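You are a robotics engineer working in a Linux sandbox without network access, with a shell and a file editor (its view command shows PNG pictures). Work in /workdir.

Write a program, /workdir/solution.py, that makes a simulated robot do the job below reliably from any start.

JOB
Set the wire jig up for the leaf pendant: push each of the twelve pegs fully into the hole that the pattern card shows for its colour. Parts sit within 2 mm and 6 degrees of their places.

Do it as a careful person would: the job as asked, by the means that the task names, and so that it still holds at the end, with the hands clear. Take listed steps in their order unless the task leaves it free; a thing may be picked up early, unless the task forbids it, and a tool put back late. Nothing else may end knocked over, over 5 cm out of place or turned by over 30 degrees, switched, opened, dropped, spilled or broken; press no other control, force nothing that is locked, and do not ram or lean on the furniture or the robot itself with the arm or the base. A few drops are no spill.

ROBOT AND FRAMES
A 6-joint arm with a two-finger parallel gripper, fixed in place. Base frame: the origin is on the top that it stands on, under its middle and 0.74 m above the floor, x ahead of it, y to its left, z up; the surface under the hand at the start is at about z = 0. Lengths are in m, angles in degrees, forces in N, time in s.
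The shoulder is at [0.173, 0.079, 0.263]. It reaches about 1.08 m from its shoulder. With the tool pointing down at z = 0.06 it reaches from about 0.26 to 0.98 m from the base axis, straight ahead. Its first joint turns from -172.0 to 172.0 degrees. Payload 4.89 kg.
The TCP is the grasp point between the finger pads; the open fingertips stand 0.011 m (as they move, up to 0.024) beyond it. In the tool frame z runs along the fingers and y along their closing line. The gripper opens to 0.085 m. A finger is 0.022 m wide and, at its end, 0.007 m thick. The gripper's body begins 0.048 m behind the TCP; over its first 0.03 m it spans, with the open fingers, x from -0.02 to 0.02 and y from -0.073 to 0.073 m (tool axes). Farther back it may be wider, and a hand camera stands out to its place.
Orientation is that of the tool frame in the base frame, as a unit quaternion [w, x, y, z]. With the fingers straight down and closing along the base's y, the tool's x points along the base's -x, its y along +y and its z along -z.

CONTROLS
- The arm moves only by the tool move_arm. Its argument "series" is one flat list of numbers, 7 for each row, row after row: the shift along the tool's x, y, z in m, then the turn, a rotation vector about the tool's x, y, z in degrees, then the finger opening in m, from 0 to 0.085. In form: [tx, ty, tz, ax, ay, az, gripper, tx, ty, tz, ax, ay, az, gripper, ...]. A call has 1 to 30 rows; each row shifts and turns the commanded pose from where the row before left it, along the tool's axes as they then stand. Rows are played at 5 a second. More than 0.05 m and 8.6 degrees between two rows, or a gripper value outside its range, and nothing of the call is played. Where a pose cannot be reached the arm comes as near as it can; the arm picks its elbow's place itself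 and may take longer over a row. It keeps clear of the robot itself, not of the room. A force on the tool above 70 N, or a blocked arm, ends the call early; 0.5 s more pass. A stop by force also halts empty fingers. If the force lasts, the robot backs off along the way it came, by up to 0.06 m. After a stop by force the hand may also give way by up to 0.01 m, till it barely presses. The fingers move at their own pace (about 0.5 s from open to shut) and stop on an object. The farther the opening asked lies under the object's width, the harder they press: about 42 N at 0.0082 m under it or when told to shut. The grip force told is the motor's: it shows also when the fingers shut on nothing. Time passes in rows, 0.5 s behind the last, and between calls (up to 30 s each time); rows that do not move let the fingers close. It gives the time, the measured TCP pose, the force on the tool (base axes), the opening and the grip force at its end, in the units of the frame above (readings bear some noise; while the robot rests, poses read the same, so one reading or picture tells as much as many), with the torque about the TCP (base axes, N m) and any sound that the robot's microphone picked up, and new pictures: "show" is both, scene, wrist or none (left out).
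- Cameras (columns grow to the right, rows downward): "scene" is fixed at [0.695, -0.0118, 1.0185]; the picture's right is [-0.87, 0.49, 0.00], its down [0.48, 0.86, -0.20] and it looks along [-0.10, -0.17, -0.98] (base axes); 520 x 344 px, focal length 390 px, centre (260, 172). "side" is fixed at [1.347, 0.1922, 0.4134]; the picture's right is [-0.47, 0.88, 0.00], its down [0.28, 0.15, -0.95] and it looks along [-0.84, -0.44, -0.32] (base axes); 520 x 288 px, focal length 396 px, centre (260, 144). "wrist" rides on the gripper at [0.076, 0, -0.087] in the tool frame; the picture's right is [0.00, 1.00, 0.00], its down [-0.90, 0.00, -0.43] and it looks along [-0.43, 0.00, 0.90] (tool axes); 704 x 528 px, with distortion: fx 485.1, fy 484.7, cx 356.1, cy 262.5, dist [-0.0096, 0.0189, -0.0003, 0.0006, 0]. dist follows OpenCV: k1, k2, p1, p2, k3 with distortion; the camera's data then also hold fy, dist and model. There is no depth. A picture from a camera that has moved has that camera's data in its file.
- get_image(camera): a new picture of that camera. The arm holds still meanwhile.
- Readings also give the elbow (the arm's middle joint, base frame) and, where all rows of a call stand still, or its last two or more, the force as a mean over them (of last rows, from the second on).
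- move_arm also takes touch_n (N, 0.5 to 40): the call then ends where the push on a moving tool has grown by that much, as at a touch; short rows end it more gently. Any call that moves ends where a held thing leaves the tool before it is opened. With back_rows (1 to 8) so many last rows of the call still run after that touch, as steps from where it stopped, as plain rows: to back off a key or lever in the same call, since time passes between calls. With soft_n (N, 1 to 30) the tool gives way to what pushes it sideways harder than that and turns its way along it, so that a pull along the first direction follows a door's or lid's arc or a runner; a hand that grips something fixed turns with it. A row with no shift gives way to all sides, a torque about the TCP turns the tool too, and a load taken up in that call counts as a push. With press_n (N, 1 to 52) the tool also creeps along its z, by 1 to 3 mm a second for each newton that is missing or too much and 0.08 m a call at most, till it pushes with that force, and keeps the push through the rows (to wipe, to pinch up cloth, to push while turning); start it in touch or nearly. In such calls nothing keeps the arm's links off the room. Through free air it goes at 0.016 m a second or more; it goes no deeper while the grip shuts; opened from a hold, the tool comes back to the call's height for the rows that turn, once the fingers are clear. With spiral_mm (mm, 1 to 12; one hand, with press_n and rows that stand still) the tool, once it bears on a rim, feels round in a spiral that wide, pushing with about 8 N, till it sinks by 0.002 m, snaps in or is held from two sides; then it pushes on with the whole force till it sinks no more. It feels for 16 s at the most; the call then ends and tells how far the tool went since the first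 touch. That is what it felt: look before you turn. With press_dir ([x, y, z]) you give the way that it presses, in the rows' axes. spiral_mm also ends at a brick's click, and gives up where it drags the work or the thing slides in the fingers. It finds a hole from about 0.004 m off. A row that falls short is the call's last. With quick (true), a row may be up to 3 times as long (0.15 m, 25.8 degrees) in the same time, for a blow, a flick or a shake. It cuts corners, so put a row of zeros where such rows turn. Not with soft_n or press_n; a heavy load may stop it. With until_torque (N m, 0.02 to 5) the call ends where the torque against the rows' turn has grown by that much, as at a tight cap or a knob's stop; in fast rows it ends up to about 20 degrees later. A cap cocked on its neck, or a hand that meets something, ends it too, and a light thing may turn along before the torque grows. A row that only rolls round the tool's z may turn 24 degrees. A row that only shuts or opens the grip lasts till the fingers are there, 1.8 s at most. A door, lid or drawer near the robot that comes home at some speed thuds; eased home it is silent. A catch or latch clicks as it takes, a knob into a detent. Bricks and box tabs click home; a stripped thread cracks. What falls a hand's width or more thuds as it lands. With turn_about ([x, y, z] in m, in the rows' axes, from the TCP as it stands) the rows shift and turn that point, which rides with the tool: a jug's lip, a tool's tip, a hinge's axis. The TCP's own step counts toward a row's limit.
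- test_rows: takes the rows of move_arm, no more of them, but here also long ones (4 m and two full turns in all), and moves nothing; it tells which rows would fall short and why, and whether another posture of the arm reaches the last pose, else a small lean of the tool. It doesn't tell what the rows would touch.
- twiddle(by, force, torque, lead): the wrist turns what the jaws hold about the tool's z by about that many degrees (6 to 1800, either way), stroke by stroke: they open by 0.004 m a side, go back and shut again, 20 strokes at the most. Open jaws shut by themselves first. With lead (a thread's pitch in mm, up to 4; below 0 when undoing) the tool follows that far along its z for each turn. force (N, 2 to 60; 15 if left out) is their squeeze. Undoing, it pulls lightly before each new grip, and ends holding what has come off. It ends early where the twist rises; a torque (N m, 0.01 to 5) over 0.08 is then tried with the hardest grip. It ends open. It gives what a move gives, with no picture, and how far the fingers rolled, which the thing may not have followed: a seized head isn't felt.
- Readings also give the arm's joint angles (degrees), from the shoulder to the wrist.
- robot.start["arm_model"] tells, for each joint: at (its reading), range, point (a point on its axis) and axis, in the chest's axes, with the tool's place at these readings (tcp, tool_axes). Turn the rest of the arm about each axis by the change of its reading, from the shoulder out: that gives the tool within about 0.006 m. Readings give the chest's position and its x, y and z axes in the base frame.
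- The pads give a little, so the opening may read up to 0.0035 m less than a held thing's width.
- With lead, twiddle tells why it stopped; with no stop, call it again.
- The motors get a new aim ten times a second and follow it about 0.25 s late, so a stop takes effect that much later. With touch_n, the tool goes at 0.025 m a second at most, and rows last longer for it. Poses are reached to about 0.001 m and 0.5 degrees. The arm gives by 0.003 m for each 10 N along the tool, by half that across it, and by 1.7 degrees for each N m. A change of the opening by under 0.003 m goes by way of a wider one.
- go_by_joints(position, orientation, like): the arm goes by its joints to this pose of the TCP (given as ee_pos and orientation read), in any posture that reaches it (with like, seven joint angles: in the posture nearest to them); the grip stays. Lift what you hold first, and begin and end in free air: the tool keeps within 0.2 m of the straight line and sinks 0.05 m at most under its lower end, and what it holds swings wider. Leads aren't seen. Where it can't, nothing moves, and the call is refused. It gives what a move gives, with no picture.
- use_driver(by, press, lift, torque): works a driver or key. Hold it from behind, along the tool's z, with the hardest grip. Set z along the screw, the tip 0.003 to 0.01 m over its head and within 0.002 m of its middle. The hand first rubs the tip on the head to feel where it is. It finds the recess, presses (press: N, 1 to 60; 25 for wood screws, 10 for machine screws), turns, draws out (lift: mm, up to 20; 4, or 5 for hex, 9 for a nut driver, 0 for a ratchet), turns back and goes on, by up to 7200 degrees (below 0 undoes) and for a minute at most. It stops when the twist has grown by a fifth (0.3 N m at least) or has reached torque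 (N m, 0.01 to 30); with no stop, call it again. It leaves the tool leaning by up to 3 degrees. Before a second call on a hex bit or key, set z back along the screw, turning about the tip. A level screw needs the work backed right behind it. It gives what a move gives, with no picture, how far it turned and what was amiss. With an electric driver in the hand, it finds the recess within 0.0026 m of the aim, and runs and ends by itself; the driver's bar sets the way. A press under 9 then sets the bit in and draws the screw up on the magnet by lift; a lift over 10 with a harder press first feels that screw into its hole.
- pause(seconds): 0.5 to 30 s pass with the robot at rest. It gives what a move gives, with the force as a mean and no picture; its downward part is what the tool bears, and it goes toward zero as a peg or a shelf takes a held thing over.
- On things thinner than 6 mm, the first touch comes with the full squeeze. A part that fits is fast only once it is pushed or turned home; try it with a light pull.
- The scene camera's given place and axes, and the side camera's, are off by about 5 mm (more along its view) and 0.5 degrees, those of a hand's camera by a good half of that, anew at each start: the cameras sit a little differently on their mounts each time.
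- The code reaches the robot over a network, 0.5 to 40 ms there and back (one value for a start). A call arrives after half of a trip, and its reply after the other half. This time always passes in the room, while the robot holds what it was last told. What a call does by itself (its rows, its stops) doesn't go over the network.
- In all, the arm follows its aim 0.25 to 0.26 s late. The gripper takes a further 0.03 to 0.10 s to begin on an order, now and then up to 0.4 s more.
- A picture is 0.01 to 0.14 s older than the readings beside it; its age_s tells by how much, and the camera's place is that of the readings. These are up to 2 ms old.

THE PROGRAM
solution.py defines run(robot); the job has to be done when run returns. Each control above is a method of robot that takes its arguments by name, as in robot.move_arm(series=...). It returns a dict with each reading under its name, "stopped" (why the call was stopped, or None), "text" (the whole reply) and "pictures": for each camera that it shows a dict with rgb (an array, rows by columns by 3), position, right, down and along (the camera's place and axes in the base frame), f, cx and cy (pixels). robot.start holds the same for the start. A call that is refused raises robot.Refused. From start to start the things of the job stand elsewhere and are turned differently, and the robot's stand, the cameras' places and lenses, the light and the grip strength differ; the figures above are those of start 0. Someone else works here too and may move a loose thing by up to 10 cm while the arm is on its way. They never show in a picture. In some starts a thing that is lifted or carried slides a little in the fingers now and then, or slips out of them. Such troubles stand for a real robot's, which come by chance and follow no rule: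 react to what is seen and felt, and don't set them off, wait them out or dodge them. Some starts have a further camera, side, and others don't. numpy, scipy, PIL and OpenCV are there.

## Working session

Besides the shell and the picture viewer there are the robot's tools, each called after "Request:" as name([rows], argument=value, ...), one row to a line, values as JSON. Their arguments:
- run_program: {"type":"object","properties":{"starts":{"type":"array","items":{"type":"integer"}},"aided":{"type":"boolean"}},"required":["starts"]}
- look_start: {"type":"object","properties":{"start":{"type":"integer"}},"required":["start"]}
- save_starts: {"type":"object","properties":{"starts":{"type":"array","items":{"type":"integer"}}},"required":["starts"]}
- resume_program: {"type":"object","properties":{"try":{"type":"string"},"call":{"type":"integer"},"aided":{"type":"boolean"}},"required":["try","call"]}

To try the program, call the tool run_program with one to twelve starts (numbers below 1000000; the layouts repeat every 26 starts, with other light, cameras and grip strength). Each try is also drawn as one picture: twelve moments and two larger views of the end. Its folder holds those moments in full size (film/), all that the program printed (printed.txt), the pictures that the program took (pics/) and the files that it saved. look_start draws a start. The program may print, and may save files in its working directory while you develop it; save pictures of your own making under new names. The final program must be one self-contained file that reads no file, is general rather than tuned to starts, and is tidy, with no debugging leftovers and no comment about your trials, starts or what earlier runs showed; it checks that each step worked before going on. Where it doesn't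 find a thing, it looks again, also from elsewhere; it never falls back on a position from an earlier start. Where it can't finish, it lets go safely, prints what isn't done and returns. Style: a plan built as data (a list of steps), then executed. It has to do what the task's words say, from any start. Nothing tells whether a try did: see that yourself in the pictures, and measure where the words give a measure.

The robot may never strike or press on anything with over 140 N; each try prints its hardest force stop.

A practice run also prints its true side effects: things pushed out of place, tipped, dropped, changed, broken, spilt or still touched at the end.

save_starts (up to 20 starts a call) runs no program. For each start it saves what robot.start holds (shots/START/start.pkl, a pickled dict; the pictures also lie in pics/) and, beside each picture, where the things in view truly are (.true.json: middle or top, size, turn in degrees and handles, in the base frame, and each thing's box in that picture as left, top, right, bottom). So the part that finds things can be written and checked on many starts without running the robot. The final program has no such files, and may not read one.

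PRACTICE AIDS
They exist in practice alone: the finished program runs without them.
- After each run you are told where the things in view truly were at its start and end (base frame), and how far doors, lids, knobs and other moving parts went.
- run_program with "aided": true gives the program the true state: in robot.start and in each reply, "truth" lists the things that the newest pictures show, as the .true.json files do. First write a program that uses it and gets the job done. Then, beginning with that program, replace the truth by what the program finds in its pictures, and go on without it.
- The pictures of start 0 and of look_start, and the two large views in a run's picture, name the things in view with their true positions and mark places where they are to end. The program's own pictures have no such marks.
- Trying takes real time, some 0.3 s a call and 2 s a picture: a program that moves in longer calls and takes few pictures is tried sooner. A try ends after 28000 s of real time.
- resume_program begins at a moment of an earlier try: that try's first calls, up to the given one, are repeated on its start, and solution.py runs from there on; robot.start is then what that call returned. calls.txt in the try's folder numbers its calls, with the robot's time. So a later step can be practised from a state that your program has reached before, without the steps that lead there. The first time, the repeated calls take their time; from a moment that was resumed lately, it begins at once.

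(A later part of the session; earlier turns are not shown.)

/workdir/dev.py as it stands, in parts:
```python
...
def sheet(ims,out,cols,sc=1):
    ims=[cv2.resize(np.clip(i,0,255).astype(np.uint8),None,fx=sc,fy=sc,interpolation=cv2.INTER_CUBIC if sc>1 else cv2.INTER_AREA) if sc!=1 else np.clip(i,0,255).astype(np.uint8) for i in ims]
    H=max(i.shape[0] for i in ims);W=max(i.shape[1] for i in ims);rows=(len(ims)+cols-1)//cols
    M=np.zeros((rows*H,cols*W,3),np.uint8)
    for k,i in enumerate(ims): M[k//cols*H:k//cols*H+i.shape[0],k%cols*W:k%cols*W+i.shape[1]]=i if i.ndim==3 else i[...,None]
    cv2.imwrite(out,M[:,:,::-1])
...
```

```bash
cd /workdir; cat runs/008_start9/probe.txt | sed -E 's/ +/ /g; s/\. / /g' | cut -c1-215
```

```text
z0.03 r0.36 ok [-106 22 147 169 90 0.] bad [-108 22 147 169 90 0.] [ 0.09 -0.36 0.03] (row 13: the arm would meet the robot's body; short by 0.009 m and 2.0 degrees; no clear posture reaches the last pose from here)
z0.03 r0.45 ok [-107 27 133 160 90 0.] bad [-109 27 133 160 90 0.] [ 0.04 -0.45 0.03] (row 16: the arm would meet the robot's body; short by 0.006 m and 1.0 degrees; no clear posture reaches the last pose from here)
z0.03 r0.55 ok [-112 34 116 151 90 0.] bad [-114 34 116 151 90 0.] [-0.04 -0.54 0.03] (row 20: the arm would meet the robot's body; short by 0.01 m and 1.0 degrees; no clear posture reaches the last pose from here)
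z0.03 r0.7 ok [-123 47 88 135 90 0.] bad [-125 47 88 135 90 0.] [-0.22 -0.64 0.03] (row 27: the arm would meet the robot's body; short by 0.003 m and 0.0 degrees; no clear posture reaches the last pose from here; 
z0.15 r0.36 ok [-106 -3 142 139 90 0.] bad [-108 -3 142 139 90 0.] [ 0.09 -0.36 0.15] (row 13: the arm would meet the robot's body; short by 0.012 m and 2.0 degrees; no clear posture reaches the last pose from here;
z0.15 r0.45 ok [-113 9 129 138 90 0.] bad [-115 9 129 138 90 0.] [-0 -0.45 0.15] (row 19: the arm would meet the robot's body; short by 0.006 m and 1.0 degrees; no clear posture reaches the last pose from here; 
z0.15 r0.55 ok [-108 20 113 133 90 0.] bad [-110 20 113 133 90 0.] [ 0 -0.55 0.15] (row 18: the arm would meet the robot's body; short by 0.014 m and 2.0 degrees; no clear posture reaches the last pose from here)
z0.15 r0.7 ok [-113 37 85 122 90 0.] bad [-115 37 85 122 90 0.] [-0.11 -0.68 0.15] (row 22: the arm would meet the robot's body; short by 0.014 m and 1.0 degrees; no clear posture reaches the last pose from here; 
z0.3 r0.36 ok [-106 -19 127 108 90 0.] bad [-108 -19 127 108 90 0.] [ 0.09 -0.36 0.3 ] (row 13: the arm would meet the robot's body; short by 0.005 m and 1.0 degrees; no clear posture reaches the last pose from here
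z0.3 r0.45 ok [-111 -5 116 112 90 0.] bad [-113 -5 116 112 90 0.] [ 0.01 -0.45 0.3 ] (row 18: the arm would meet the robot's body; short by 0.014 m and 2.0 degrees; no clear posture reaches the last pose from here; 
z0.3 r0.55 ok [-114 9 102 111 90 0.] bad [-116 9 102 111 90 0.] [-0.05 -0.54 0.3 ] (row 21: the arm would meet the robot's body; short by 0.016 m and 2.0 degrees; no clear posture reaches the last pose from here)
z0.3 r0.7 ok [-111 29 75 104 90 0.] bad [-113 29 75 104 90 0.] [-0.09 -0.68 0.3 ] (row 21: the arm would meet the robot's body; short by 0.023 m and 2.0 degrees; no clear posture reaches the last pose from here)
0.42 tilt toward 0 roll 0 ok [-50 30 159 206 72 0.] bad [-52 34 161 212 69 0.] [ 0.42 -0.1 0.05] (row 10: the arm would meet the robot's body; short by 0.0 m and 4.0 degrees; no clear posture reaches the last pose f
0.42 tilt toward 90 roll 0 all ok [-58 40 117 91 61 0.]
0.42 tilt toward 90 roll 90 all ok [-58 40 117 91 61 90.]
0.42 tilt toward 90 roll 150 all ok [-58 40 117 91 61 150.]
0.42 tilt toward 180 roll 0 all ok [-23 48 97 77 111 0.]
0.42 tilt toward 180 roll 90 all ok [-23 48 97 77 111 90.]
0.42 tilt toward 180 roll 150 all ok [-23 48 97 77 111 150.]
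0.42 tilt toward 270 roll 0 all ok [ -1 54 139 196 159 0.]
0.6 tilt toward 0 roll 0 all ok [-48 68 130 258 46 0.]
0.6 tilt toward 90 roll 0 all ok [-47 53 86 77 50 0.]
0.6 tilt toward 90 roll 90 all ok [-47 53 86 77 50 90.]
0.6 tilt toward 90 roll 150 all ok [-47 53 86 77 50 150.]
0.6 tilt toward 180 roll 0 all ok [-21 67 53 53 110 0.]
0.6 tilt toward 180 roll 90 all ok [-21 67 53 53 110 90.]
0.6 tilt toward 180 roll 150 all ok [-21 67 53 53 110 150.]
0.6 tilt toward 270 roll 0 all ok [ -6 57 112 185 158 0.]
in 0 ok [-27 20 157 177 90 0.] bad [-29 19 160 179 90 0.] [0.34 0 0.03] (row 15: the arm would meet the robot's body; short by 0.004 m and 0.0 degrees; no clear posture reaches the last pose from here)
in -45 ok [-81 19 159 178 90 0.] bad [-84 19 161 181 90 0.] [ 0.22 -0.22 0.03] (row 17: the arm would meet the robot's body; short by 0.013 m and 2.0 degrees; no clear posture reaches the last pose from here)
in -80 ok [-108 24 142 165 90 0.] bad [-110 23 144 167 90 0.] [ 0.07 -0.38 0.03] (row 12: the arm would meet the robot's body; short by 0.011 m and 1.0 degrees; no clear posture reaches the last pose from here)
out ok [-30 89 0 89 90 0.] bad [-30 89 0 89 90 0.] [ 0.93 -0.34 0.03] (row 25: joint 3 at its end (1 is at the shoulder); short by 0.004 m and 0.0 degrees; no clear posture reaches the last pose from 
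```

```bash
cd /workdir; ls; wc -l src/*; cat src/10_core.py src/20_solids.py
```

```text
all_truth.txt
ba0.py
base.py
chk.py
collect.py
dev.py
jigs.pkl
m2.py
mont.py
pics
probe.py
runs
shots
sil.py
solution.py
src
start0
t_jig.py
v
  162 src/10_core.py
  123 src/20_solids.py
   58 src/30_view.py
   78 src/40_jig.py
   66 src/70_arm.py
  487 total
"""Sets a wire jig up: every peg goes into the hole that the pattern card shows for its colour.

The hand camera is calibrated on the jig's grid of holes, the card is read, and a plan is made
with one step for each marked hole. A step finds a peg of the right colour, turns it pin-down
by regrasping if need be, pushes it home and checks it.

Lengths are in metres and angles in degrees. A tool pose is a position and a rotation matrix.
"""
import itertools
from dataclasses import dataclass, field

import cv2
import numpy as np
from scipy.optimize import least_squares
from scipy.spatial.transform import Rotation

MM = 0.001
UP = np.array([0.0, 0.0, 1.0])

# Pegs: a coloured head on a steel pin.
HEAD_RADIUS = {"green": 15 * MM, "blue": 11 * MM, "red": 8 * MM, "yellow": 6 * MM}
HEAD_HALF = 10 * MM
PIN_LENGTH, PIN_RADIUS = 11 * MM, 2.5 * MM

# The jig. Its frame lies on the table under the middle hole, x along the letters, y along the numbers.
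COLUMNS, ROWS, PITCH = "ABCDEFGHJKL", 9, 16 * MM
PLATE_TOP, BOARD_TOP = 27 * MM, 15 * MM
PLATE = np.array([[-105, -90], [95, 80]]) * MM
BOARD = np.array([[-120, -94], [110, 84]]) * MM
LABEL_STRIPS = np.array([[[-103, -72], [-90, 72]], [[-88, -88], [88, -75]]]) * MM
GRID = np.array([(i - len(COLUMNS) // 2, j - ROWS // 2) for j in range(ROWS) for i in range(len(COLUMNS))])
HOLE_NAMES = [f"{letter}{j + 1}" for j in range(ROWS) for letter in COLUMNS]

# The hand camera on its mount, in the tool frame.
CAMERA_PLACE = np.array([76.4, 0.0, -86.4]) * MM
CAMERA_AXES = Rotation.from_euler("zy", [90, -25.5], degrees=True).as_matrix()


class Trouble(Exception):
    """Something did not go as planned."""


# ---------------------------------------------------------------- geometry

def unit(v):
    return v / np.maximum(np.linalg.norm(v, axis=-1, keepdims=True), 1e-12)


def dot(a, b):
    return np.sum(a * b, axis=-1)


def norm(v):
    return np.sqrt(dot(v, v))


def angle(a, b):
    return np.degrees(np.arccos(np.clip(dot(unit(a), unit(b)), -1, 1)))


def heading(degrees):
    t = np.radians(degrees)
    return np.stack([np.cos(t), np.sin(t), np.zeros_like(t)], -1)


def turn(axis, degrees):
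    return Rotation.from_rotvec(unit(np.asarray(axis, float)) * np.radians(degrees)).as_matrix()


def apply(rotation, v):
    return np.einsum("...ij,...j->...i", rotation, v)


def combinations(*values):
    """Every combination of the values, as one flat array for each list."""
    return [a.ravel() for a in np.meshgrid(*values, indexing="ij")]


@dataclass
class Frame:
    origin: np.ndarray
    axes: np.ndarray

    @classmethod
    def level(cls, x, y, yaw):
        return cls(np.array([x, y, 0.0]), turn(UP, yaw))

    @property
    def yaw(self):
        return np.degrees(np.arctan2(self.axes[1, 0], self.axes[0, 0]))

    def world(self, local):
        return self.origin + np.asarray(local) @ self.axes.T

    def local(self, world):
        return (world - self.origin) @ self.axes


BASE = Frame(np.zeros(3), np.eye(3))


def hole_places(jig):
    return jig.world(np.c_[GRID * PITCH, np.full(len(GRID), PLATE_TOP)])


class Kinematics:
    """Closed-form joint angles of the arm, in the elbow-up posture that it starts in."""

    def __init__(self, start):
        model, chest = start["arm_model"], np.array(start["chest position"])
        points, tcp = np.array(model["point"]) + chest, np.array(model["tcp"]) + chest
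        across, along = np.array(model["axis"][1]), np.array(model["tool_axes"][2])
        self.base = points[0]
        self.hand = (tcp - points[5]) @ along
        wrist = tcp - self.hand * along
        self.offset = (wrist - self.base) @ across
        plane = np.array([np.cross(across, UP), UP])
        chain = (np.array([points[1], points[3], points[4], wrist]) - self.base) @ plane.T
        self.shoulder = chain[0]
        self.upper, self.fore, self.link = norm(np.diff(chain, axis=0))
        self.ranges = np.delete(np.array(model["range"]), 2, axis=0)

    def wrist(self, position, along):
        """The wrist centre, the axis of the arm's hinges and the axis of the fifth joint."""
        centre = position - self.hand * along
        d = centre - self.base
        swing = np.arctan2(d[..., 1], d[..., 0]) - np.arcsin(np.clip(self.offset / norm(d[..., :2]), -1, 1))
        across = heading(np.degrees(swing) + 90)
        return centre, across, unit(np.cross(across, along))

    def joints(self, position, rotation):
        along, side = rotation[..., 2], rotation[..., 0]
        centre, across, fifth = self.wrist(position, along)
        out = np.cross(across, UP)
        reach = centre + self.link * fifth - self.base
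        dx, dz = dot(reach, out) - self.shoulder[0], reach[..., 2] - self.shoulder[1]
        bend = (dx ** 2 + dz ** 2 - self.upper ** 2 - self.fore ** 2) / (2 * self.upper * self.fore)
        elbow = np.arccos(np.clip(bend, -1, 1))
        lift = np.arctan2(dx, dz) - np.arctan2(self.fore * np.sin(elbow), self.upper + self.fore * np.cos(elbow))
        pitch = lift + elbow - np.arctan2(-dot(fifth, out), -fifth[..., 2]) + np.pi / 2
        roll = np.arctan2(dot(np.cross(fifth, side), along), dot(fifth, side))
        return np.degrees(np.stack([np.arctan2(out[..., 1], out[..., 0]), lift, elbow, pitch,
                                    np.arccos(np.clip(dot(across, along), -1, 1)), roll], -1))

    def reaches(self, position, rotation, slack=0.0):
        q = self.joints(position, rotation)
        margin = np.array([5, 5, 8, 5, 5, 10]) + slack
        inside = ((q > self.ranges[:, 0] + margin) & (q < self.ranges[:, 1] - margin)).all(-1)
        return inside & (np.abs(q[..., 4] - 90) < 62) & (q[..., 2] < 150)

    def orient(self, position, along, roll):
        """The tool's rotation that has the fingers along a direction and the last joint at roll."""
        fifth, t = self.wrist(position, along)[2], np.radians(roll)[..., None]
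        side = fifth * np.cos(t) + np.cross(along, fifth) * np.sin(t)
        return np.stack([side, np.cross(along, side), along], -1)

    def between(self, start, goal, share):
        """Poses on the straight way from start to goal; the last joint never passes its stop."""
        t = np.asarray(share)[:, None]
        position = (1 - t) * start[0] + t * goal[0]
        roll = (1 - t[:, 0]) * self.joints(*start)[5] + t[:, 0] * self.joints(*goal)[5]
        return position, self.orient(position, unit((1 - t) * start[1][:, 2] + t * goal[1][:, 2]), roll)


# ---------------------------------------------------------------- solids

@dataclass
class Box:
    frame: Frame
    half: np.ndarray

    @classmethod
    def spanning(cls, frame, low, high):
        low, high = np.asarray(low, float), np.asarray(high, float)
        return cls(Frame(frame.world((low + high) / 2), frame.axes), (high - low) / 2)

    def distance(self, points):
        outside = np.abs(self.frame.local(points)) - self.half
        return norm(np.maximum(outside, 0)) + np.minimum(outside.max(-1), 0)

    def hides(self, eye, points):
        start, way = self.frame.local(eye), (points - eye) @ self.frame.axes
        way = np.where(np.abs(way) < 1e-9, 1e-9, way)
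        a, b = (-self.half - start) / way, (self.half - start) / way
        enter, leave = np.minimum(a, b).max(-1), np.maximum(a, b).min(-1)
        return (enter < leave) & (enter < 1) & (leave > 0)


def cylinder_distance(points, centre, axis, radius, half):
    offset = points - centre
    along = dot(offset, axis)
    a, b = np.abs(along) - half, np.sqrt(np.maximum(dot(offset, offset) - along ** 2, 0)) - radius
    return np.hypot(np.maximum(a, 0), np.maximum(b, 0)) + np.minimum(np.maximum(a, b), 0)


@dataclass(eq=False)
class Peg:
    """centre is the middle of the head; axis points from the head to the pin."""
    colour: str
    centre: np.ndarray
    axis: np.ndarray
    misfit: float = 0.0

    @property
    def radius(self):
        return HEAD_RADIUS[self.colour]

    @property
    def tip(self):
        return self.centre + (HEAD_HALF + PIN_LENGTH) * self.axis

    @property
    def tilt(self):
        return angle(self.axis, -UP)

    def distance(self, points):
        pin = self.centre + (HEAD_HALF + PIN_LENGTH / 2) * self.axis
        return np.minimum(cylinder_distance(points, self.centre, self.axis, self.radius, HEAD_HALF),
                          cylinder_distance(points, pin, self.axis, PIN_RADIUS, PIN_LENGTH / 2))

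    def hides(self, eye, points):
        way = unit(points - eye)
        closest = np.minimum(dot(self.centre - eye, way), norm(points - eye))
        probes = eye + way[..., None, :] * (closest[..., None] + np.linspace(-12, 0, 4) * MM)[..., None]
        return (cylinder_distance(probes, self.centre, self.axis, self.radius, HEAD_HALF) < 0.5 * MM).any(-1)

    def seen_from(self, frame):
        return Peg(self.colour, frame.local(self.centre), self.axis @ frame.axes, self.misfit)

    def placed_by(self, frame):
        return Peg(self.colour, frame.world(self.centre), frame.axes @ self.axis, self.misfit)


def fingertip(opening):
    """How far the fingertips stand beyond the TCP."""
    return np.interp(opening / MM, [12, 20, 30, 40, 60, 85], [24.3, 24.1, 23.4, 22.7, 18.9, 10.9]) * MM


def finger_points(opening):
    """Points on the outside of both fingers, in the tool frame, each with its radius."""
    gap, tip = opening / MM / 2, fingertip(opening) / MM
    pad = [(x, gap + y, tip - z, 0) for x in (-11, -5.5, 0, 5.5, 11) for y in (0, 3.5, 7) for z in (0, 5, 10, 16, 23, 30, 37)
           if abs(x) == 11 or y == 0 or z == 0]
    back = [(x * (8 + 6 * t), gap + 13.5 + 18.5 * t, tip - 6 - 40 * t, 0) for x in (-1, 0, 1) for t in np.linspace(0, 1, 7)]
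    links = [(x, y0 + t * (y1 - y0), z0 + t * (z1 - z0), radius)
             for side, y0, z0, y1, z1, radius in [(7, gap + 26, tip - 48, 60, -78, 8), (14, gap + 7, tip - 44, 13, -81, 7)]
             for x in (-side, side) for t in np.linspace(0, 1, 5)]
    one = np.array(pad + back + links) * MM
    return np.vstack([one, one * [1, -1, 1, 1]])


# The palm, the camera with its stalk, the box opposite and the wrist, as spheres in the tool frame.
HAND_SPHERES = np.array([(0, y, -68, 22) for y in (-22, 0, 22)] + [(0, y, -88, 14) for y in (-58, 58)]
                        + [(82, 0, -96, 26), (52, 0, -110, 12), (-43, 0, -100, 31)]
                        + [(0, 0, z, 44) for z in range(-120, -290, -28)]) * MM
ARM_RADIUS = 58 * MM


def arm_spheres(kinematics, position, rotation):
    """Centres of spheres that cover the wrist's housings and the lower forearm."""
    centre, across, fifth = kinematics.wrist(position, rotation[..., 2])
    hinge = centre + kinematics.link * fifth
    forearm = hinge - kinematics.offset * across
    q = np.radians(kinematics.joints(position, rotation))
    slope = (q[..., 1] + q[..., 2])[..., None]
    back = -np.sin(slope) * np.cross(across, UP) - np.cos(slope) * UP
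    return np.stack([(centre + hinge) / 2, hinge, hinge + 0.02 * fifth, (hinge + forearm) / 2, forearm,
                     forearm - 0.02 * across, forearm + 0.08 * back, forearm + 0.16 * back], -2)


def clearance(solids, points, radii=0.0):
    """The least gap between each group of points and the solids."""
    gap = np.full(points.shape[:-2], 1.0)
    if not points.size:
        return gap
    flat = points.reshape(-1, 3)
    low, high = flat.min(0), flat.max(0)
    for solid in solids:
        if solid.distance((low + high) / 2) < norm(high - low) / 2 + np.max(radii) + 0.03:
            gap = np.minimum(gap, (solid.distance(points) - radii).min(-1))
    return gap


def carried(position, rotation, local):
    return position[..., None, :] + local[..., :3] @ np.swapaxes(rotation, -1, -2)
```

```bash
cd /workdir; cat src/30_view.py src/40_jig.py src/70_arm.py; cat dev.py; cat collect.py
```

```text
# ---------------------------------------------------------------- pictures

class View:
    """A picture with its camera."""

    def __init__(self, picture):
        self.rgb = np.asarray(picture["rgb"], np.float32)
        self.size = np.array(self.rgb.shape[1::-1])
        self.focal = np.array([picture["f"], picture.get("fy", picture["f"])])
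        self.centre = np.array([picture["cx"], picture["cy"]])
        self.lens = np.asarray(picture.get("dist", np.zeros(5)), float)
        axes = Rotation.from_matrix(np.array([picture["right"], picture["down"], picture["along"]]).T)
        self.given = Frame(np.array(picture["position"], float), axes.as_matrix())
        self.camera = self.given

    def correct(self, mount):
        """Apply the calibrated error of the mount: a shift and a rotation vector in the camera's axes."""
        self.camera = Frame(self.given.world(mount[:3]), self.given.axes @ Rotation.from_rotvec(mount[3:]).as_matrix())

    def project(self, points):
        local = self.camera.local(points)
        x, y = np.moveaxis(np.clip(local[..., :2] / np.maximum(local[..., 2:], 1e-4), -3, 3), -1, 0)
        k1, k2, p1, p2, k3 = self.lens
        r2 = x * x + y * y
        radial = 1 + r2 * (k1 + r2 * (k2 + r2 * k3))
        return self.centre + self.focal * np.stack([x * radial + 2 * p1 * x * y + p2 * (r2 + 2 * x * x),
                                                    y * radial + 2 * p2 * x * y + p1 * (r2 + 2 * y * y)], -1)

    def rays(self, pixels):
        matrix = np.array([[self.focal[0], 0, self.centre[0]], [0, self.focal[1], self.centre[1]], [0, 0, 1]])
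        flat = cv2.undistortPoints(np.asarray(pixels, float).reshape(-1, 1, 2), matrix, self.lens)[:, 0]
        return unit(np.c_[flat, np.ones(len(flat))]) @ self.camera.axes.T

    def at_height(self, pixels, height):
        rays = self.rays(pixels)
        return self.camera.origin + rays * ((height - self.camera.origin[2]) / np.minimum(rays[:, 2], -0.05))[:, None]

    def shows(self, pixels, border=1):
        return ((pixels >= border) & (pixels <= self.size - 1 - border)).all(-1)

    def from_above(self, image, frame, corners, height, step, fill=0):
        """The image as it lies on a level plane; columns run along the frame's x, rows along its y."""
        x, y = np.meshgrid(*(np.arange(low, high, step) for low, high in np.transpose(corners)))
        pixels = self.project(frame.world(np.stack([x, y, np.full_like(x, height)], -1))).astype(np.float32)
        return cv2.remap(image, pixels[..., 0], pixels[..., 1], cv2.INTER_LINEAR, borderValue=fill)


def best_match(image, template, yaws):
    """Score, column, row and yaw at which the turned square template fits the image best."""
    middle, found = (len(template) - 1) / 2, []
    for yaw in yaws:
        matrix = cv2.getRotationMatrix2D((middle, middle), -float(yaw), 1)
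        turned = cv2.warpAffine(template, matrix, template.shape, borderMode=cv2.BORDER_REPLICATE)
        _, score, _, place = cv2.minMaxLoc(cv2.matchTemplate(image, turned, cv2.TM_CCOEFF_NORMED))
        found.append((score, place[0] + middle, place[1] + middle, yaw))
    return max(found)


# ---------------------------------------------------------------- finding the jig

def jig_template(step, half=0.13):
    """How pale the jig looks from above, centred on its middle hole."""
    count = 2 * round(half / step) + 1
    ticks = (np.arange(4 * count) - (4 * count - 1) / 2) * step / 4
    points = np.stack(np.meshgrid(ticks, ticks), -1)
    image = np.full(points.shape[:2], 0.35, np.float32)
    for (low, high), value in [(BOARD, 0.2), (PLATE, 1.0), (LABEL_STRIPS[0], 0.35), (LABEL_STRIPS[1], 0.35)]:
        image[((points > low) & (points < high)).all(-1)] = value
    nearest = np.clip(np.round(points / PITCH), GRID.min(0), GRID.max(0)) * PITCH
    image[norm(points - nearest) < 3 * MM] = 0.3
    return cv2.resize(image, (count, count), interpolation=cv2.INTER_AREA)


def match_jig(view, frame, corners, step, yaws):
    """The jig's frame within a region of a picture, and how well it fits."""
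    pale = view.rgb.min(-1)
    image = view.from_above(pale, frame, corners, PLATE_TOP, step, float(np.median(pale)))
    score, column, row, yaw = best_match(image, jig_template(step), yaws)
    place = frame.world([corners[0][0] + column * step, corners[0][1] + row * step, 0])
    return Frame.level(place[0], place[1], frame.yaw + yaw), score


def search_jig(view):
    """The jig, wherever it stands in the picture and however it is turned."""
    width, height = view.size
    seen = view.at_height([(0, 0), (width, 0), (0, height), (width, height)], PLATE_TOP)[:, :2]
    corners = np.clip([seen.min(0), seen.max(0)], -1.1, 1.1) + [[-0.14], [0.14]]
    return match_jig(view, BASE, corners, 4 * MM, np.arange(0, 360, 3))


def refine_jig(view, jig):
    return match_jig(view, jig, [[-0.165, -0.165], [0.165, 0.165]], 1 * MM, np.arange(-5, 5.1, 0.5))


def dark_spots(view, widest):
    """Centres of the small round spots that are darker than their surroundings."""
    grey = cv2.GaussianBlur(view.rgb.mean(-1), (0, 0), 0.7)
    around = cv2.morphologyEx(grey, cv2.MORPH_CLOSE, cv2.getStructuringElement(cv2.MORPH_ELLIPSE, (widest, widest)))
    _, _, stats, centres = cv2.connectedComponentsWithStats((grey < 0.82 * around).astype(np.uint8))
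    width, height, area = stats[:, 2], stats[:, 3], stats[:, 4]
    return centres[(area > 8) & (area < 0.8 * widest ** 2) & (area > 0.6 * width * height)]


def nearest_spots(pixels, spots):
    gaps = norm(pixels[:, None] - spots[None])
    return spots[gaps.argmin(1)], gaps.min(1)


def calibrate(views, guesses):
    """The jig's frame and the camera mount's error that explain the holes in all views."""
    pairs = []
    for view, guess in zip(views, guesses):
        spots = dark_spots(view, 25)
        expected = view.project(hole_places(guess))
        for tolerance in (7, 3, 2):
            seen, gaps = nearest_spots(expected, spots)
            found = gaps < tolerance
            if found.sum() < 40:
                raise Trouble("too few of the jig's holes can be seen")
            warp = cv2.findHomography(expected[found], seen[found], cv2.LMEDS)[0]
            expected = cv2.perspectiveTransform(expected[None], warp)[0]
        pairs.append((view, found, seen[found]))

    def errors(x):
        holes = hole_places(Frame.level(*x[:3]))
        for view in views:
            view.correct(x[3:])
        return np.concatenate([(view.project(holes[found]) - seen).ravel() for view, found, seen in pairs] + [50 * x[3:]])

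    first = np.r_[guesses[0].origin[:2], guesses[0].yaw, np.zeros(6)]
    fit = least_squares(errors, first, loss="soft_l1", f_scale=0.5, x_scale=[MM, MM, 0.1] + [MM] * 6)
    if np.sqrt(np.mean(errors(fit.x) ** 2)) > 1.0:
        raise Trouble("the views of the jig do not agree")
    return Frame.level(*fit.x[:3]), fit.x[3:]


# ---------------------------------------------------------------- moving

class Arm:
    """Moves the tool along straight ways and checks that it got there."""

    def __init__(self, robot):
        self.robot = robot
        self.kinematics = Kinematics(robot.start)
        self.reading = robot.start
        self.aim = self.pose
        self.opening = min(robot.start["grip_width"], 0.085)

    @property
    def pose(self):
        w, x, y, z = self.reading["orientation"]
        return np.array(self.reading["ee_pos"], float), Rotation.from_quat([x, y, z, w]).as_matrix()

    @property
    def width(self):
        return self.reading["grip_width"]

    def play(self, rows, **options):
        self.reading = self.robot.move_arm(series=[float(x) for row in rows for x in row], **options)
        if self.reading["stopped"]:
            self.aim = self.pose
        return self.reading["stopped"]

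    def still(self, count):
        return [[0.0] * 6 + [self.opening]] * count

    def rows_to(self, goal, step):
        for count in itertools.count(max(1, int(np.ceil(norm(goal[0] - self.aim[0]) / step)))):
            places, turns = self.kinematics.between(self.aim, goal, np.linspace(0, 1, count + 1))
            before = np.swapaxes(turns[:-1], 1, 2)
            rotations = Rotation.from_matrix(before @ turns[1:]).as_rotvec(degrees=True)
            if norm(rotations).max() < 8.2:
                return np.c_[apply(before, np.diff(places, axis=0)), rotations, np.full(count, self.opening)].tolist()

    def move(self, *goals, step=0.04, settle=1, **options):
        """Through the goals in turn. With touch_n the result tells whether the tool met something."""
        rows = []
        for goal in goals:
            rows += self.rows_to(goal, step)
            self.aim = goal
        rows += self.still(settle)
        show = options.pop("show", "none")
        for first in range(0, len(rows), 30):
            stopped = self.play(rows[first:first + 30], show=show if first + 30 >= len(rows) else "none", **options)
            if stopped and "touch_n" in options:
                return True
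            if stopped:
                raise Trouble(f"the arm stopped: {stopped}")
        position, rotation = self.pose
        if norm(position - self.aim[0]) > 8 * MM or Rotation.from_matrix(rotation.T @ self.aim[1]).magnitude() > 0.05:
            self.aim = self.pose
            raise Trouble("the arm fell short of its goal")
        return False

    def shift(self, offset, **options):
        return self.move((self.aim[0] + offset, self.aim[1]), **options)

    def grip(self, opening, **options):
        self.opening = float(np.clip(opening, 0, 0.085))
        self.play(self.still(2), **options)
import pickle,json,time,sys,glob,os
exec(''.join(open(f).read() for f in sorted(glob.glob('/workdir/src/[0-9]*.py'))))
np.set_printoptions(suppress=True,linewidth=200,precision=3)
def sheet(ims,out,cols,sc=1):
    ims=[cv2.resize(np.clip(i,0,255).astype(np.uint8),None,fx=sc,fy=sc,interpolation=cv2.INTER_CUBIC if sc>1 else cv2.INTER_AREA) if sc!=1 else np.clip(i,0,255).astype(np.uint8) for i in ims]
    H=max(i.shape[0] for i in ims);W=max(i.shape[1] for i in ims);rows=(len(ims)+cols-1)//cols
    M=np.zeros((rows*H,cols*W,3),np.uint8)
    for k,i in enumerate(ims): M[k//cols*H:k//cols*H+i.shape[0],k%cols*W:k%cols*W+i.shape[1]]=i if i.ndim==3 else i[...,None]
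    cv2.imwrite(out,M[:,:,::-1])
def crop(im,px,h):
    return cv2.getRectSubPix(im,(2*h,2*h),(float(px[0]),float(px[1])))

import pickle
def run(robot):
    log=[]
    try: collect(robot,log)
    finally: pickle.dump(log,open('log.pkl','wb'))
def collect(robot,log):
    arm=Arm(robot);k=arm.kinematics
    def keep(tag):
        r=arm.reading; log.append((tag,r))
    keep('start')
    jig,sc=search_jig(View(robot.start['pictures']['scene']))
    def vp(target,pixel,dist,yaw,tilt=0,tdir=0):
        z=turn(heading(tdir+90),-tilt)@-UP
        x=unit(-heading(yaw)-z*(z@-heading(yaw))); R=np.stack([x,np.cross(z,x),z],-1)
        ray=CAMERA_AXES@unit(np.array([pixel[0],pixel[1],1.]))
        return target-R@(CAMERA_PLACE+dist*ray),R
    def best(target,pixel,dist,yaws):
        az=np.degrees(np.arctan2(target[1],target[0]))
        for tilt in (0,10,20,30):
            for y in yaws:
                g=vp(target,pixel,dist,y,tilt,az)
                if k.reaches(*g): return g
    p,R=arm.pose
    arm.move((np.r_[p[:2],max(p[2],0.33)],R))
    Y=jig.yaw+90
    c=jig.world([0,0,PLATE_TOP])
    views=[];gs=[]
    for yaw,d,pix in [(Y,0.27,(0,-0.17)),(Y+90,0.26,(0,-0.17)),(Y+150,0.26,(0,-0.17))]:
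        arm.move(best(c,pix,d,[yaw,yaw+180]),show='wrist',settle=2);keep('jig')
        v=View(arm.reading['pictures']['wrist']);g,sc=refine_jig(v,jig);views.append(v);gs.append(g);print(g.origin,g.yaw,sc)
        jig=gs[0]
    jig,mount=calibrate(views,gs);print(jig.origin,jig.yaw,mount)
    log.append(('cal',(jig.origin,jig.yaw,mount)))
    arm.move(best(jig.world([0,0.22,0.12]),(0,-0.1),0.42,[Y]) if 0 else vp(jig.world([0,0.215,0.13]),(0,-0.15),0.40,Y,25,Y),show='wrist',settle=2);keep('card')
    for u,v in [(-0.22,-0.12),(-0.22,0.07),(0.02,0.07),(0.26,0.07),(0.26,-0.12),(0.02,-0.12)]:
        arm.move(best(jig.world([u,v,0]),(0,-0.19),0.38,[Y]),show='wrist',settle=2);keep('survey')
    T={}
    for t,r in log:
        if t!='cal':
            for x in r['truth']: T[(x['name'],tuple(x['centre']))]=x
    P=[x for x in T.values() if 'jig peg' in x['name']]
    rng=np.random.default_rng(int(abs(jig.origin[0])*1e5))
    odd=[x for x in P if x['tilt']>5 or x['centre'][2]>0.02]
    yel=[x for x in P if x not in odd and 'yellow' in x['name']]; oth=[x for x in P if x not in odd and x not in yel]
    close=sorted([x for x in P if x not in odd],key=lambda x:min(norm(np.array(x['centre'])-y['centre']) for y in P if y is not x))[:1]
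    sel=odd+close+[yel[rng.integers(len(yel))],oth[rng.integers(len(oth))]]
    for x in sel:
        c=np.array(x['centre']); yaw=Y+rng.choice([-45,0,45]) if jig.local(c)[1]>0 else Y+rng.choice([-45,0,45,90])
        g=[best(c,(s*0.35,-0.12),0.22,[yaw,Y,Y+45]) for s in (-1,1)]
        if jig.local(c)[1]>0.08: g=[best(c,(s*0.35,-0.12),0.22,[Y]) for s in (-1,1)]
        if any(a is None for a in g): continue
        for a in g:
            arm.move(a,show='wrist',settle=2);keep(('peg',x))
```

```bash
cd /workdir; python3 - <<'E'
import pickle,json
L=pickle.load(open('runs/007_start4/log.pkl','rb'))
for t,r in L:
    print(t if isinstance(t,str) else (t[0],t[1]['name']), end='; ')
r=L[0][1]
print(r.keys())
for x in r['truth']: print(json.dumps(x))
E
ls runs; head -50 all_truth.txt
```

```text
start; jig; jig; jig; cal; card; survey; survey; survey; survey; survey; survey; ('peg', 'green jig peg'); ('peg', 'green jig peg'); ('peg', 'blue jig peg'); ('peg', 'blue jig peg'); ('peg', 'blue jig peg'); ('peg', 'blue jig peg'); ('peg', 'red jig peg'); ('peg', 'red jig peg'); ('peg', 'red jig peg'); ('peg', 'red jig peg'); ('peg', 'yellow jig peg'); ('peg', 'yellow jig peg'); ('peg', 'yellow jig peg'); ('peg', 'yellow jig peg'); ('peg', 'red jig peg'); ('peg', 'red jig peg'); dict_keys(['stopped', 'text', 't', 'ee_pos', 'orientation', 'wrist_force', 'torque', 'grip_width', 'gripper_force', 'joint angles', 'elbow', 'chest position', 'chest axes', 'truth', 'pictures', 'arm_model'])
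{"name": "green jig peg", "centre": [0.914, 0.359, 0.015], "size": [0.03, 0.03, 0.031], "yaw": -82.0, "tilt": 91, "foot_top_z": [-0.006, 0.036]}
{"name": "blue jig peg", "centre": [0.541, 0.204, 0.011], "size": [0.022, 0.022, 0.031], "yaw": -45.0, "tilt": 91, "foot_top_z": [-0.002, 0.024]}
{"name": "blue jig peg", "centre": [0.566, 0.27, 0.011], "size": [0.022, 0.022, 0.031], "yaw": -125.0, "tilt": 91, "foot_top_z": [-0.002, 0.024]}
{"name": "red jig peg", "centre": [0.743, 0.117, 0.008], "size": [0.016, 0.016, 0.031], "yaw": -136.0, "tilt": 90, "foot_top_z": [-0.003, 0.019]}
{"name": "red jig peg", "centre": [0.442, 0.18, 0.016], "size": [0.016, 0.016, 0.031], "yaw": -30.0, "tilt": 0, "foot_top_z": [0.0, 0.031]}
{"name": "red jig peg", "centre": [0.575, 0.173, 0.008], "size": [0.016, 0.016, 0.031], "yaw": -41.0, "tilt": 90, "foot_top_z": [-0.003, 0.019]}
{"name": "red jig peg", "centre": [0.921, 0.312, 0.016], "size": [0.016, 0.016, 0.031], "yaw": 80.0, "tilt": 0, "foot_top_z": [0.0, 0.031]}
{"name": "yellow jig peg", "centre": [0.845, 0.487, 0.016], "size": [0.012, 0.012, 0.031], "yaw": -17.0, "tilt": 0, "foot_top_z": [0.0, 0.031]}
{"name": "yellow jig peg", "centre": [0.757, 0.159, 0.016], "size": [0.012, 0.012, 0.031], "yaw": 38.0, "tilt": 0, "foot_top_z": [0.0, 0.031]}
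{"name": "yellow jig peg", "centre": [0.483, 0.02, 0.016], "size": [0.012, 0.012, 0.031], "yaw": 114.0, "tilt": 0, "foot_top_z": [0.0, 0.031]}
{"name": "yellow jig peg", "centre": [0.822, 0.218, 0.016], "size": [0.012, 0.012, 0.031], "yaw": -4.0, "tilt": 0, "foot_top_z": [0.0, 0.031]}
{"name": "yellow jig peg", "centre": [0.682, 0.072, 0.016], "size": [0.012, 0.012, 0.031], "yaw": 49.0, "tilt": 0, "foot_top_z": [0.0, 0.031]}
003_start4
004_start0
005_start0
006_start0
007_start12
007_start16
007_start2
007_start22
007_start25
007_start3
007_start4
007_start6
008_start9
== 0 [0.4763, -0.3632, 0.2839] [0.0, 0.0, 1.0, 0.0] ['scene', 'wrist', 'side'] [-0.0, -0.0001, 0.2629] [0.1732, 0.0789, 0.0] 11
    blue jig peg [0.536, -0.382, 0.016] 0.022 -160.0 0
    blue jig peg [0.881, -0.202, 0.016] 0.022 -94.0 0
    green jig peg [0.706, -0.387, 0.015] 0.03 -1.0 91
    pattern card [0.61, -0.524, 0.133] 0.42 180.0 0
    peg holder [0.415, -0.255, 0.011] 0.09 -180.0 0
    red jig peg [0.348, -0.173, 0.016] 0.016 35.0 0
    red jig peg [0.626, -0.389, 0.016] 0.016 138.0 0
    red jig peg [0.679, -0.128, 0.016] 0.016 138.0 0
    red jig peg [0.911, -0.271, 0.016] 0.016 -176.0 0
    yellow jig peg [0.302, -0.262, 0.016] 0.012 64.0 0
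    yellow jig peg [0.339, -0.233, 0.016] 0.012 -37.0 0
    yellow jig peg [0.534, -0.122, 0.016] 0.012 -15.0 0
    yellow jig peg [0.899, -0.371, 0.016] 0.012 -98.0 0
== 1 [0.2292, -0.402, 0.2603] [0.0, 0.0, 1.0, 0.0] ['scene', 'wrist', 'side'] [-0.0, 0.0001, 0.2629] [0.1975, 0.0119, 0.0] 10
    blue jig peg [0.224, -0.333, 0.016] 0.022 68.0 0
    blue jig peg [0.455, -0.593, 0.016] 0.022 -86.0 0
    felt washer [-0.011, -0.173, 0.004] 0.04 -45.0 0
    green jig peg [0.342, -0.862, 0.016] 0.03 64.0 0
    pattern card [0.074, -0.731, 0.133] 0.42 137.0 0
    peg holder [0.166, -0.4, 0.011] 0.09 142.0 0
    red jig peg [0.115, -0.585, 0.016] 0.016 -99.0 0
    red jig peg [0.173, -0.511, 0.016] 0.016 -126.0 0
    red jig peg [0.386, -0.479, 0.016] 0.016 54.0 0
    red jig peg [0.484, -0.773, 0.016] 0.016 170.0 0
    yellow jig peg [0.299, -0.467, 0.016] 0.012 -132.0 0
    yellow jig peg [0.42, -0.513, 0.016] 0.012 -120.0 0
    yellow jig peg [0.569, -0.696, 0.016] 0.012 2.0 0
== 2 [0.5492, 0.1195, 0.3125] [0.0, 0.001, 1.0, 0.0] ['scene', 'wrist', 'side'] [0.0001, 0.0002, 0.263] [0.0641, 0.1379, 0.0] 12
    blue jig peg [0.34, -0.264, 0.016] 0.022 166.0 0
    blue jig peg [0.805, -0.217, 0.027] 0.022 -146.0 0
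    green jig peg [0.888, -0.287, 0.016] 0.03 -36.0 0
    red jig peg [0.359, -0.14, 0.016] 0.016 135.0 0
    red jig peg [0.548, -0.139, 0.016] 0.016 -144.0 0
    red jig peg [0.644, -0.394, 0.008] 0.016 -1.0 90
    red jig peg [0.683, -0.163, 0.016] 0.016 -25.0 0
    yellow jig peg [0.317, -0.221, 0.016] 0.012 -51.0 0
    yellow jig peg [0.365, -0.368, 0.016] 0.012 71.0 0
    yellow jig peg [0.491, -0.117, 0.016] 0.012 -28.0 0
    yellow jig peg [0.527, -0.17, 0.016] 0.012 72.0 0
    yellow jig peg [0.776, -0.15, 0.016] 0.012 19.0 0
== 3 [0.1309, -0.4201, 0.3114] [0.0, 0.0, 1.0, 0.0] ['scene', 'wrist', 'side'] [-0.0001, 0.0001, 0.2631] [0.1964, -0.021, 0.0] 12
    blue jig peg [0.025, -0.535, 0.016] 0.022 144.0 0
    blue jig peg [0.48, -0.715, 0.016] 0.022 123.0 0
    felt washer [-0.011, -0.315, 0.004] 0.04 -45.0 0
    green jig peg [0.407, -0.654, 0.016] 0.03 148.0 0
    peg holder [0.159, -0.57, 0.011] 0.09 124.0 0
    red jig peg [0.127, -0.462, 0.016] 0.016 119.0 0
    red jig peg [0.228, -0.502, 0.008] 0.016 -53.0 90
    red jig peg [0.327, -0.933, 0.016] 0.016 5.0 0
```

```bash
cd /workdir; cat > t_look.py <<'E'
exec(open('dev.py').read())
for s in sys.argv[1:]:
    L=pickle.load(open(f'runs/007_start{s}/log.pkl','rb'))
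    ims=[r['pictures']['wrist']['rgb'] for t,r in L if t in('survey','card')]+[L[1][1]['pictures']['wrist']['rgb'],L[0][1]['pictures']['scene']['rgb']]
    sheet(ims,f'v/sv{s}.png',3,0.85)
E
python3 t_look.py 4 22
```

```text
(no output)
```

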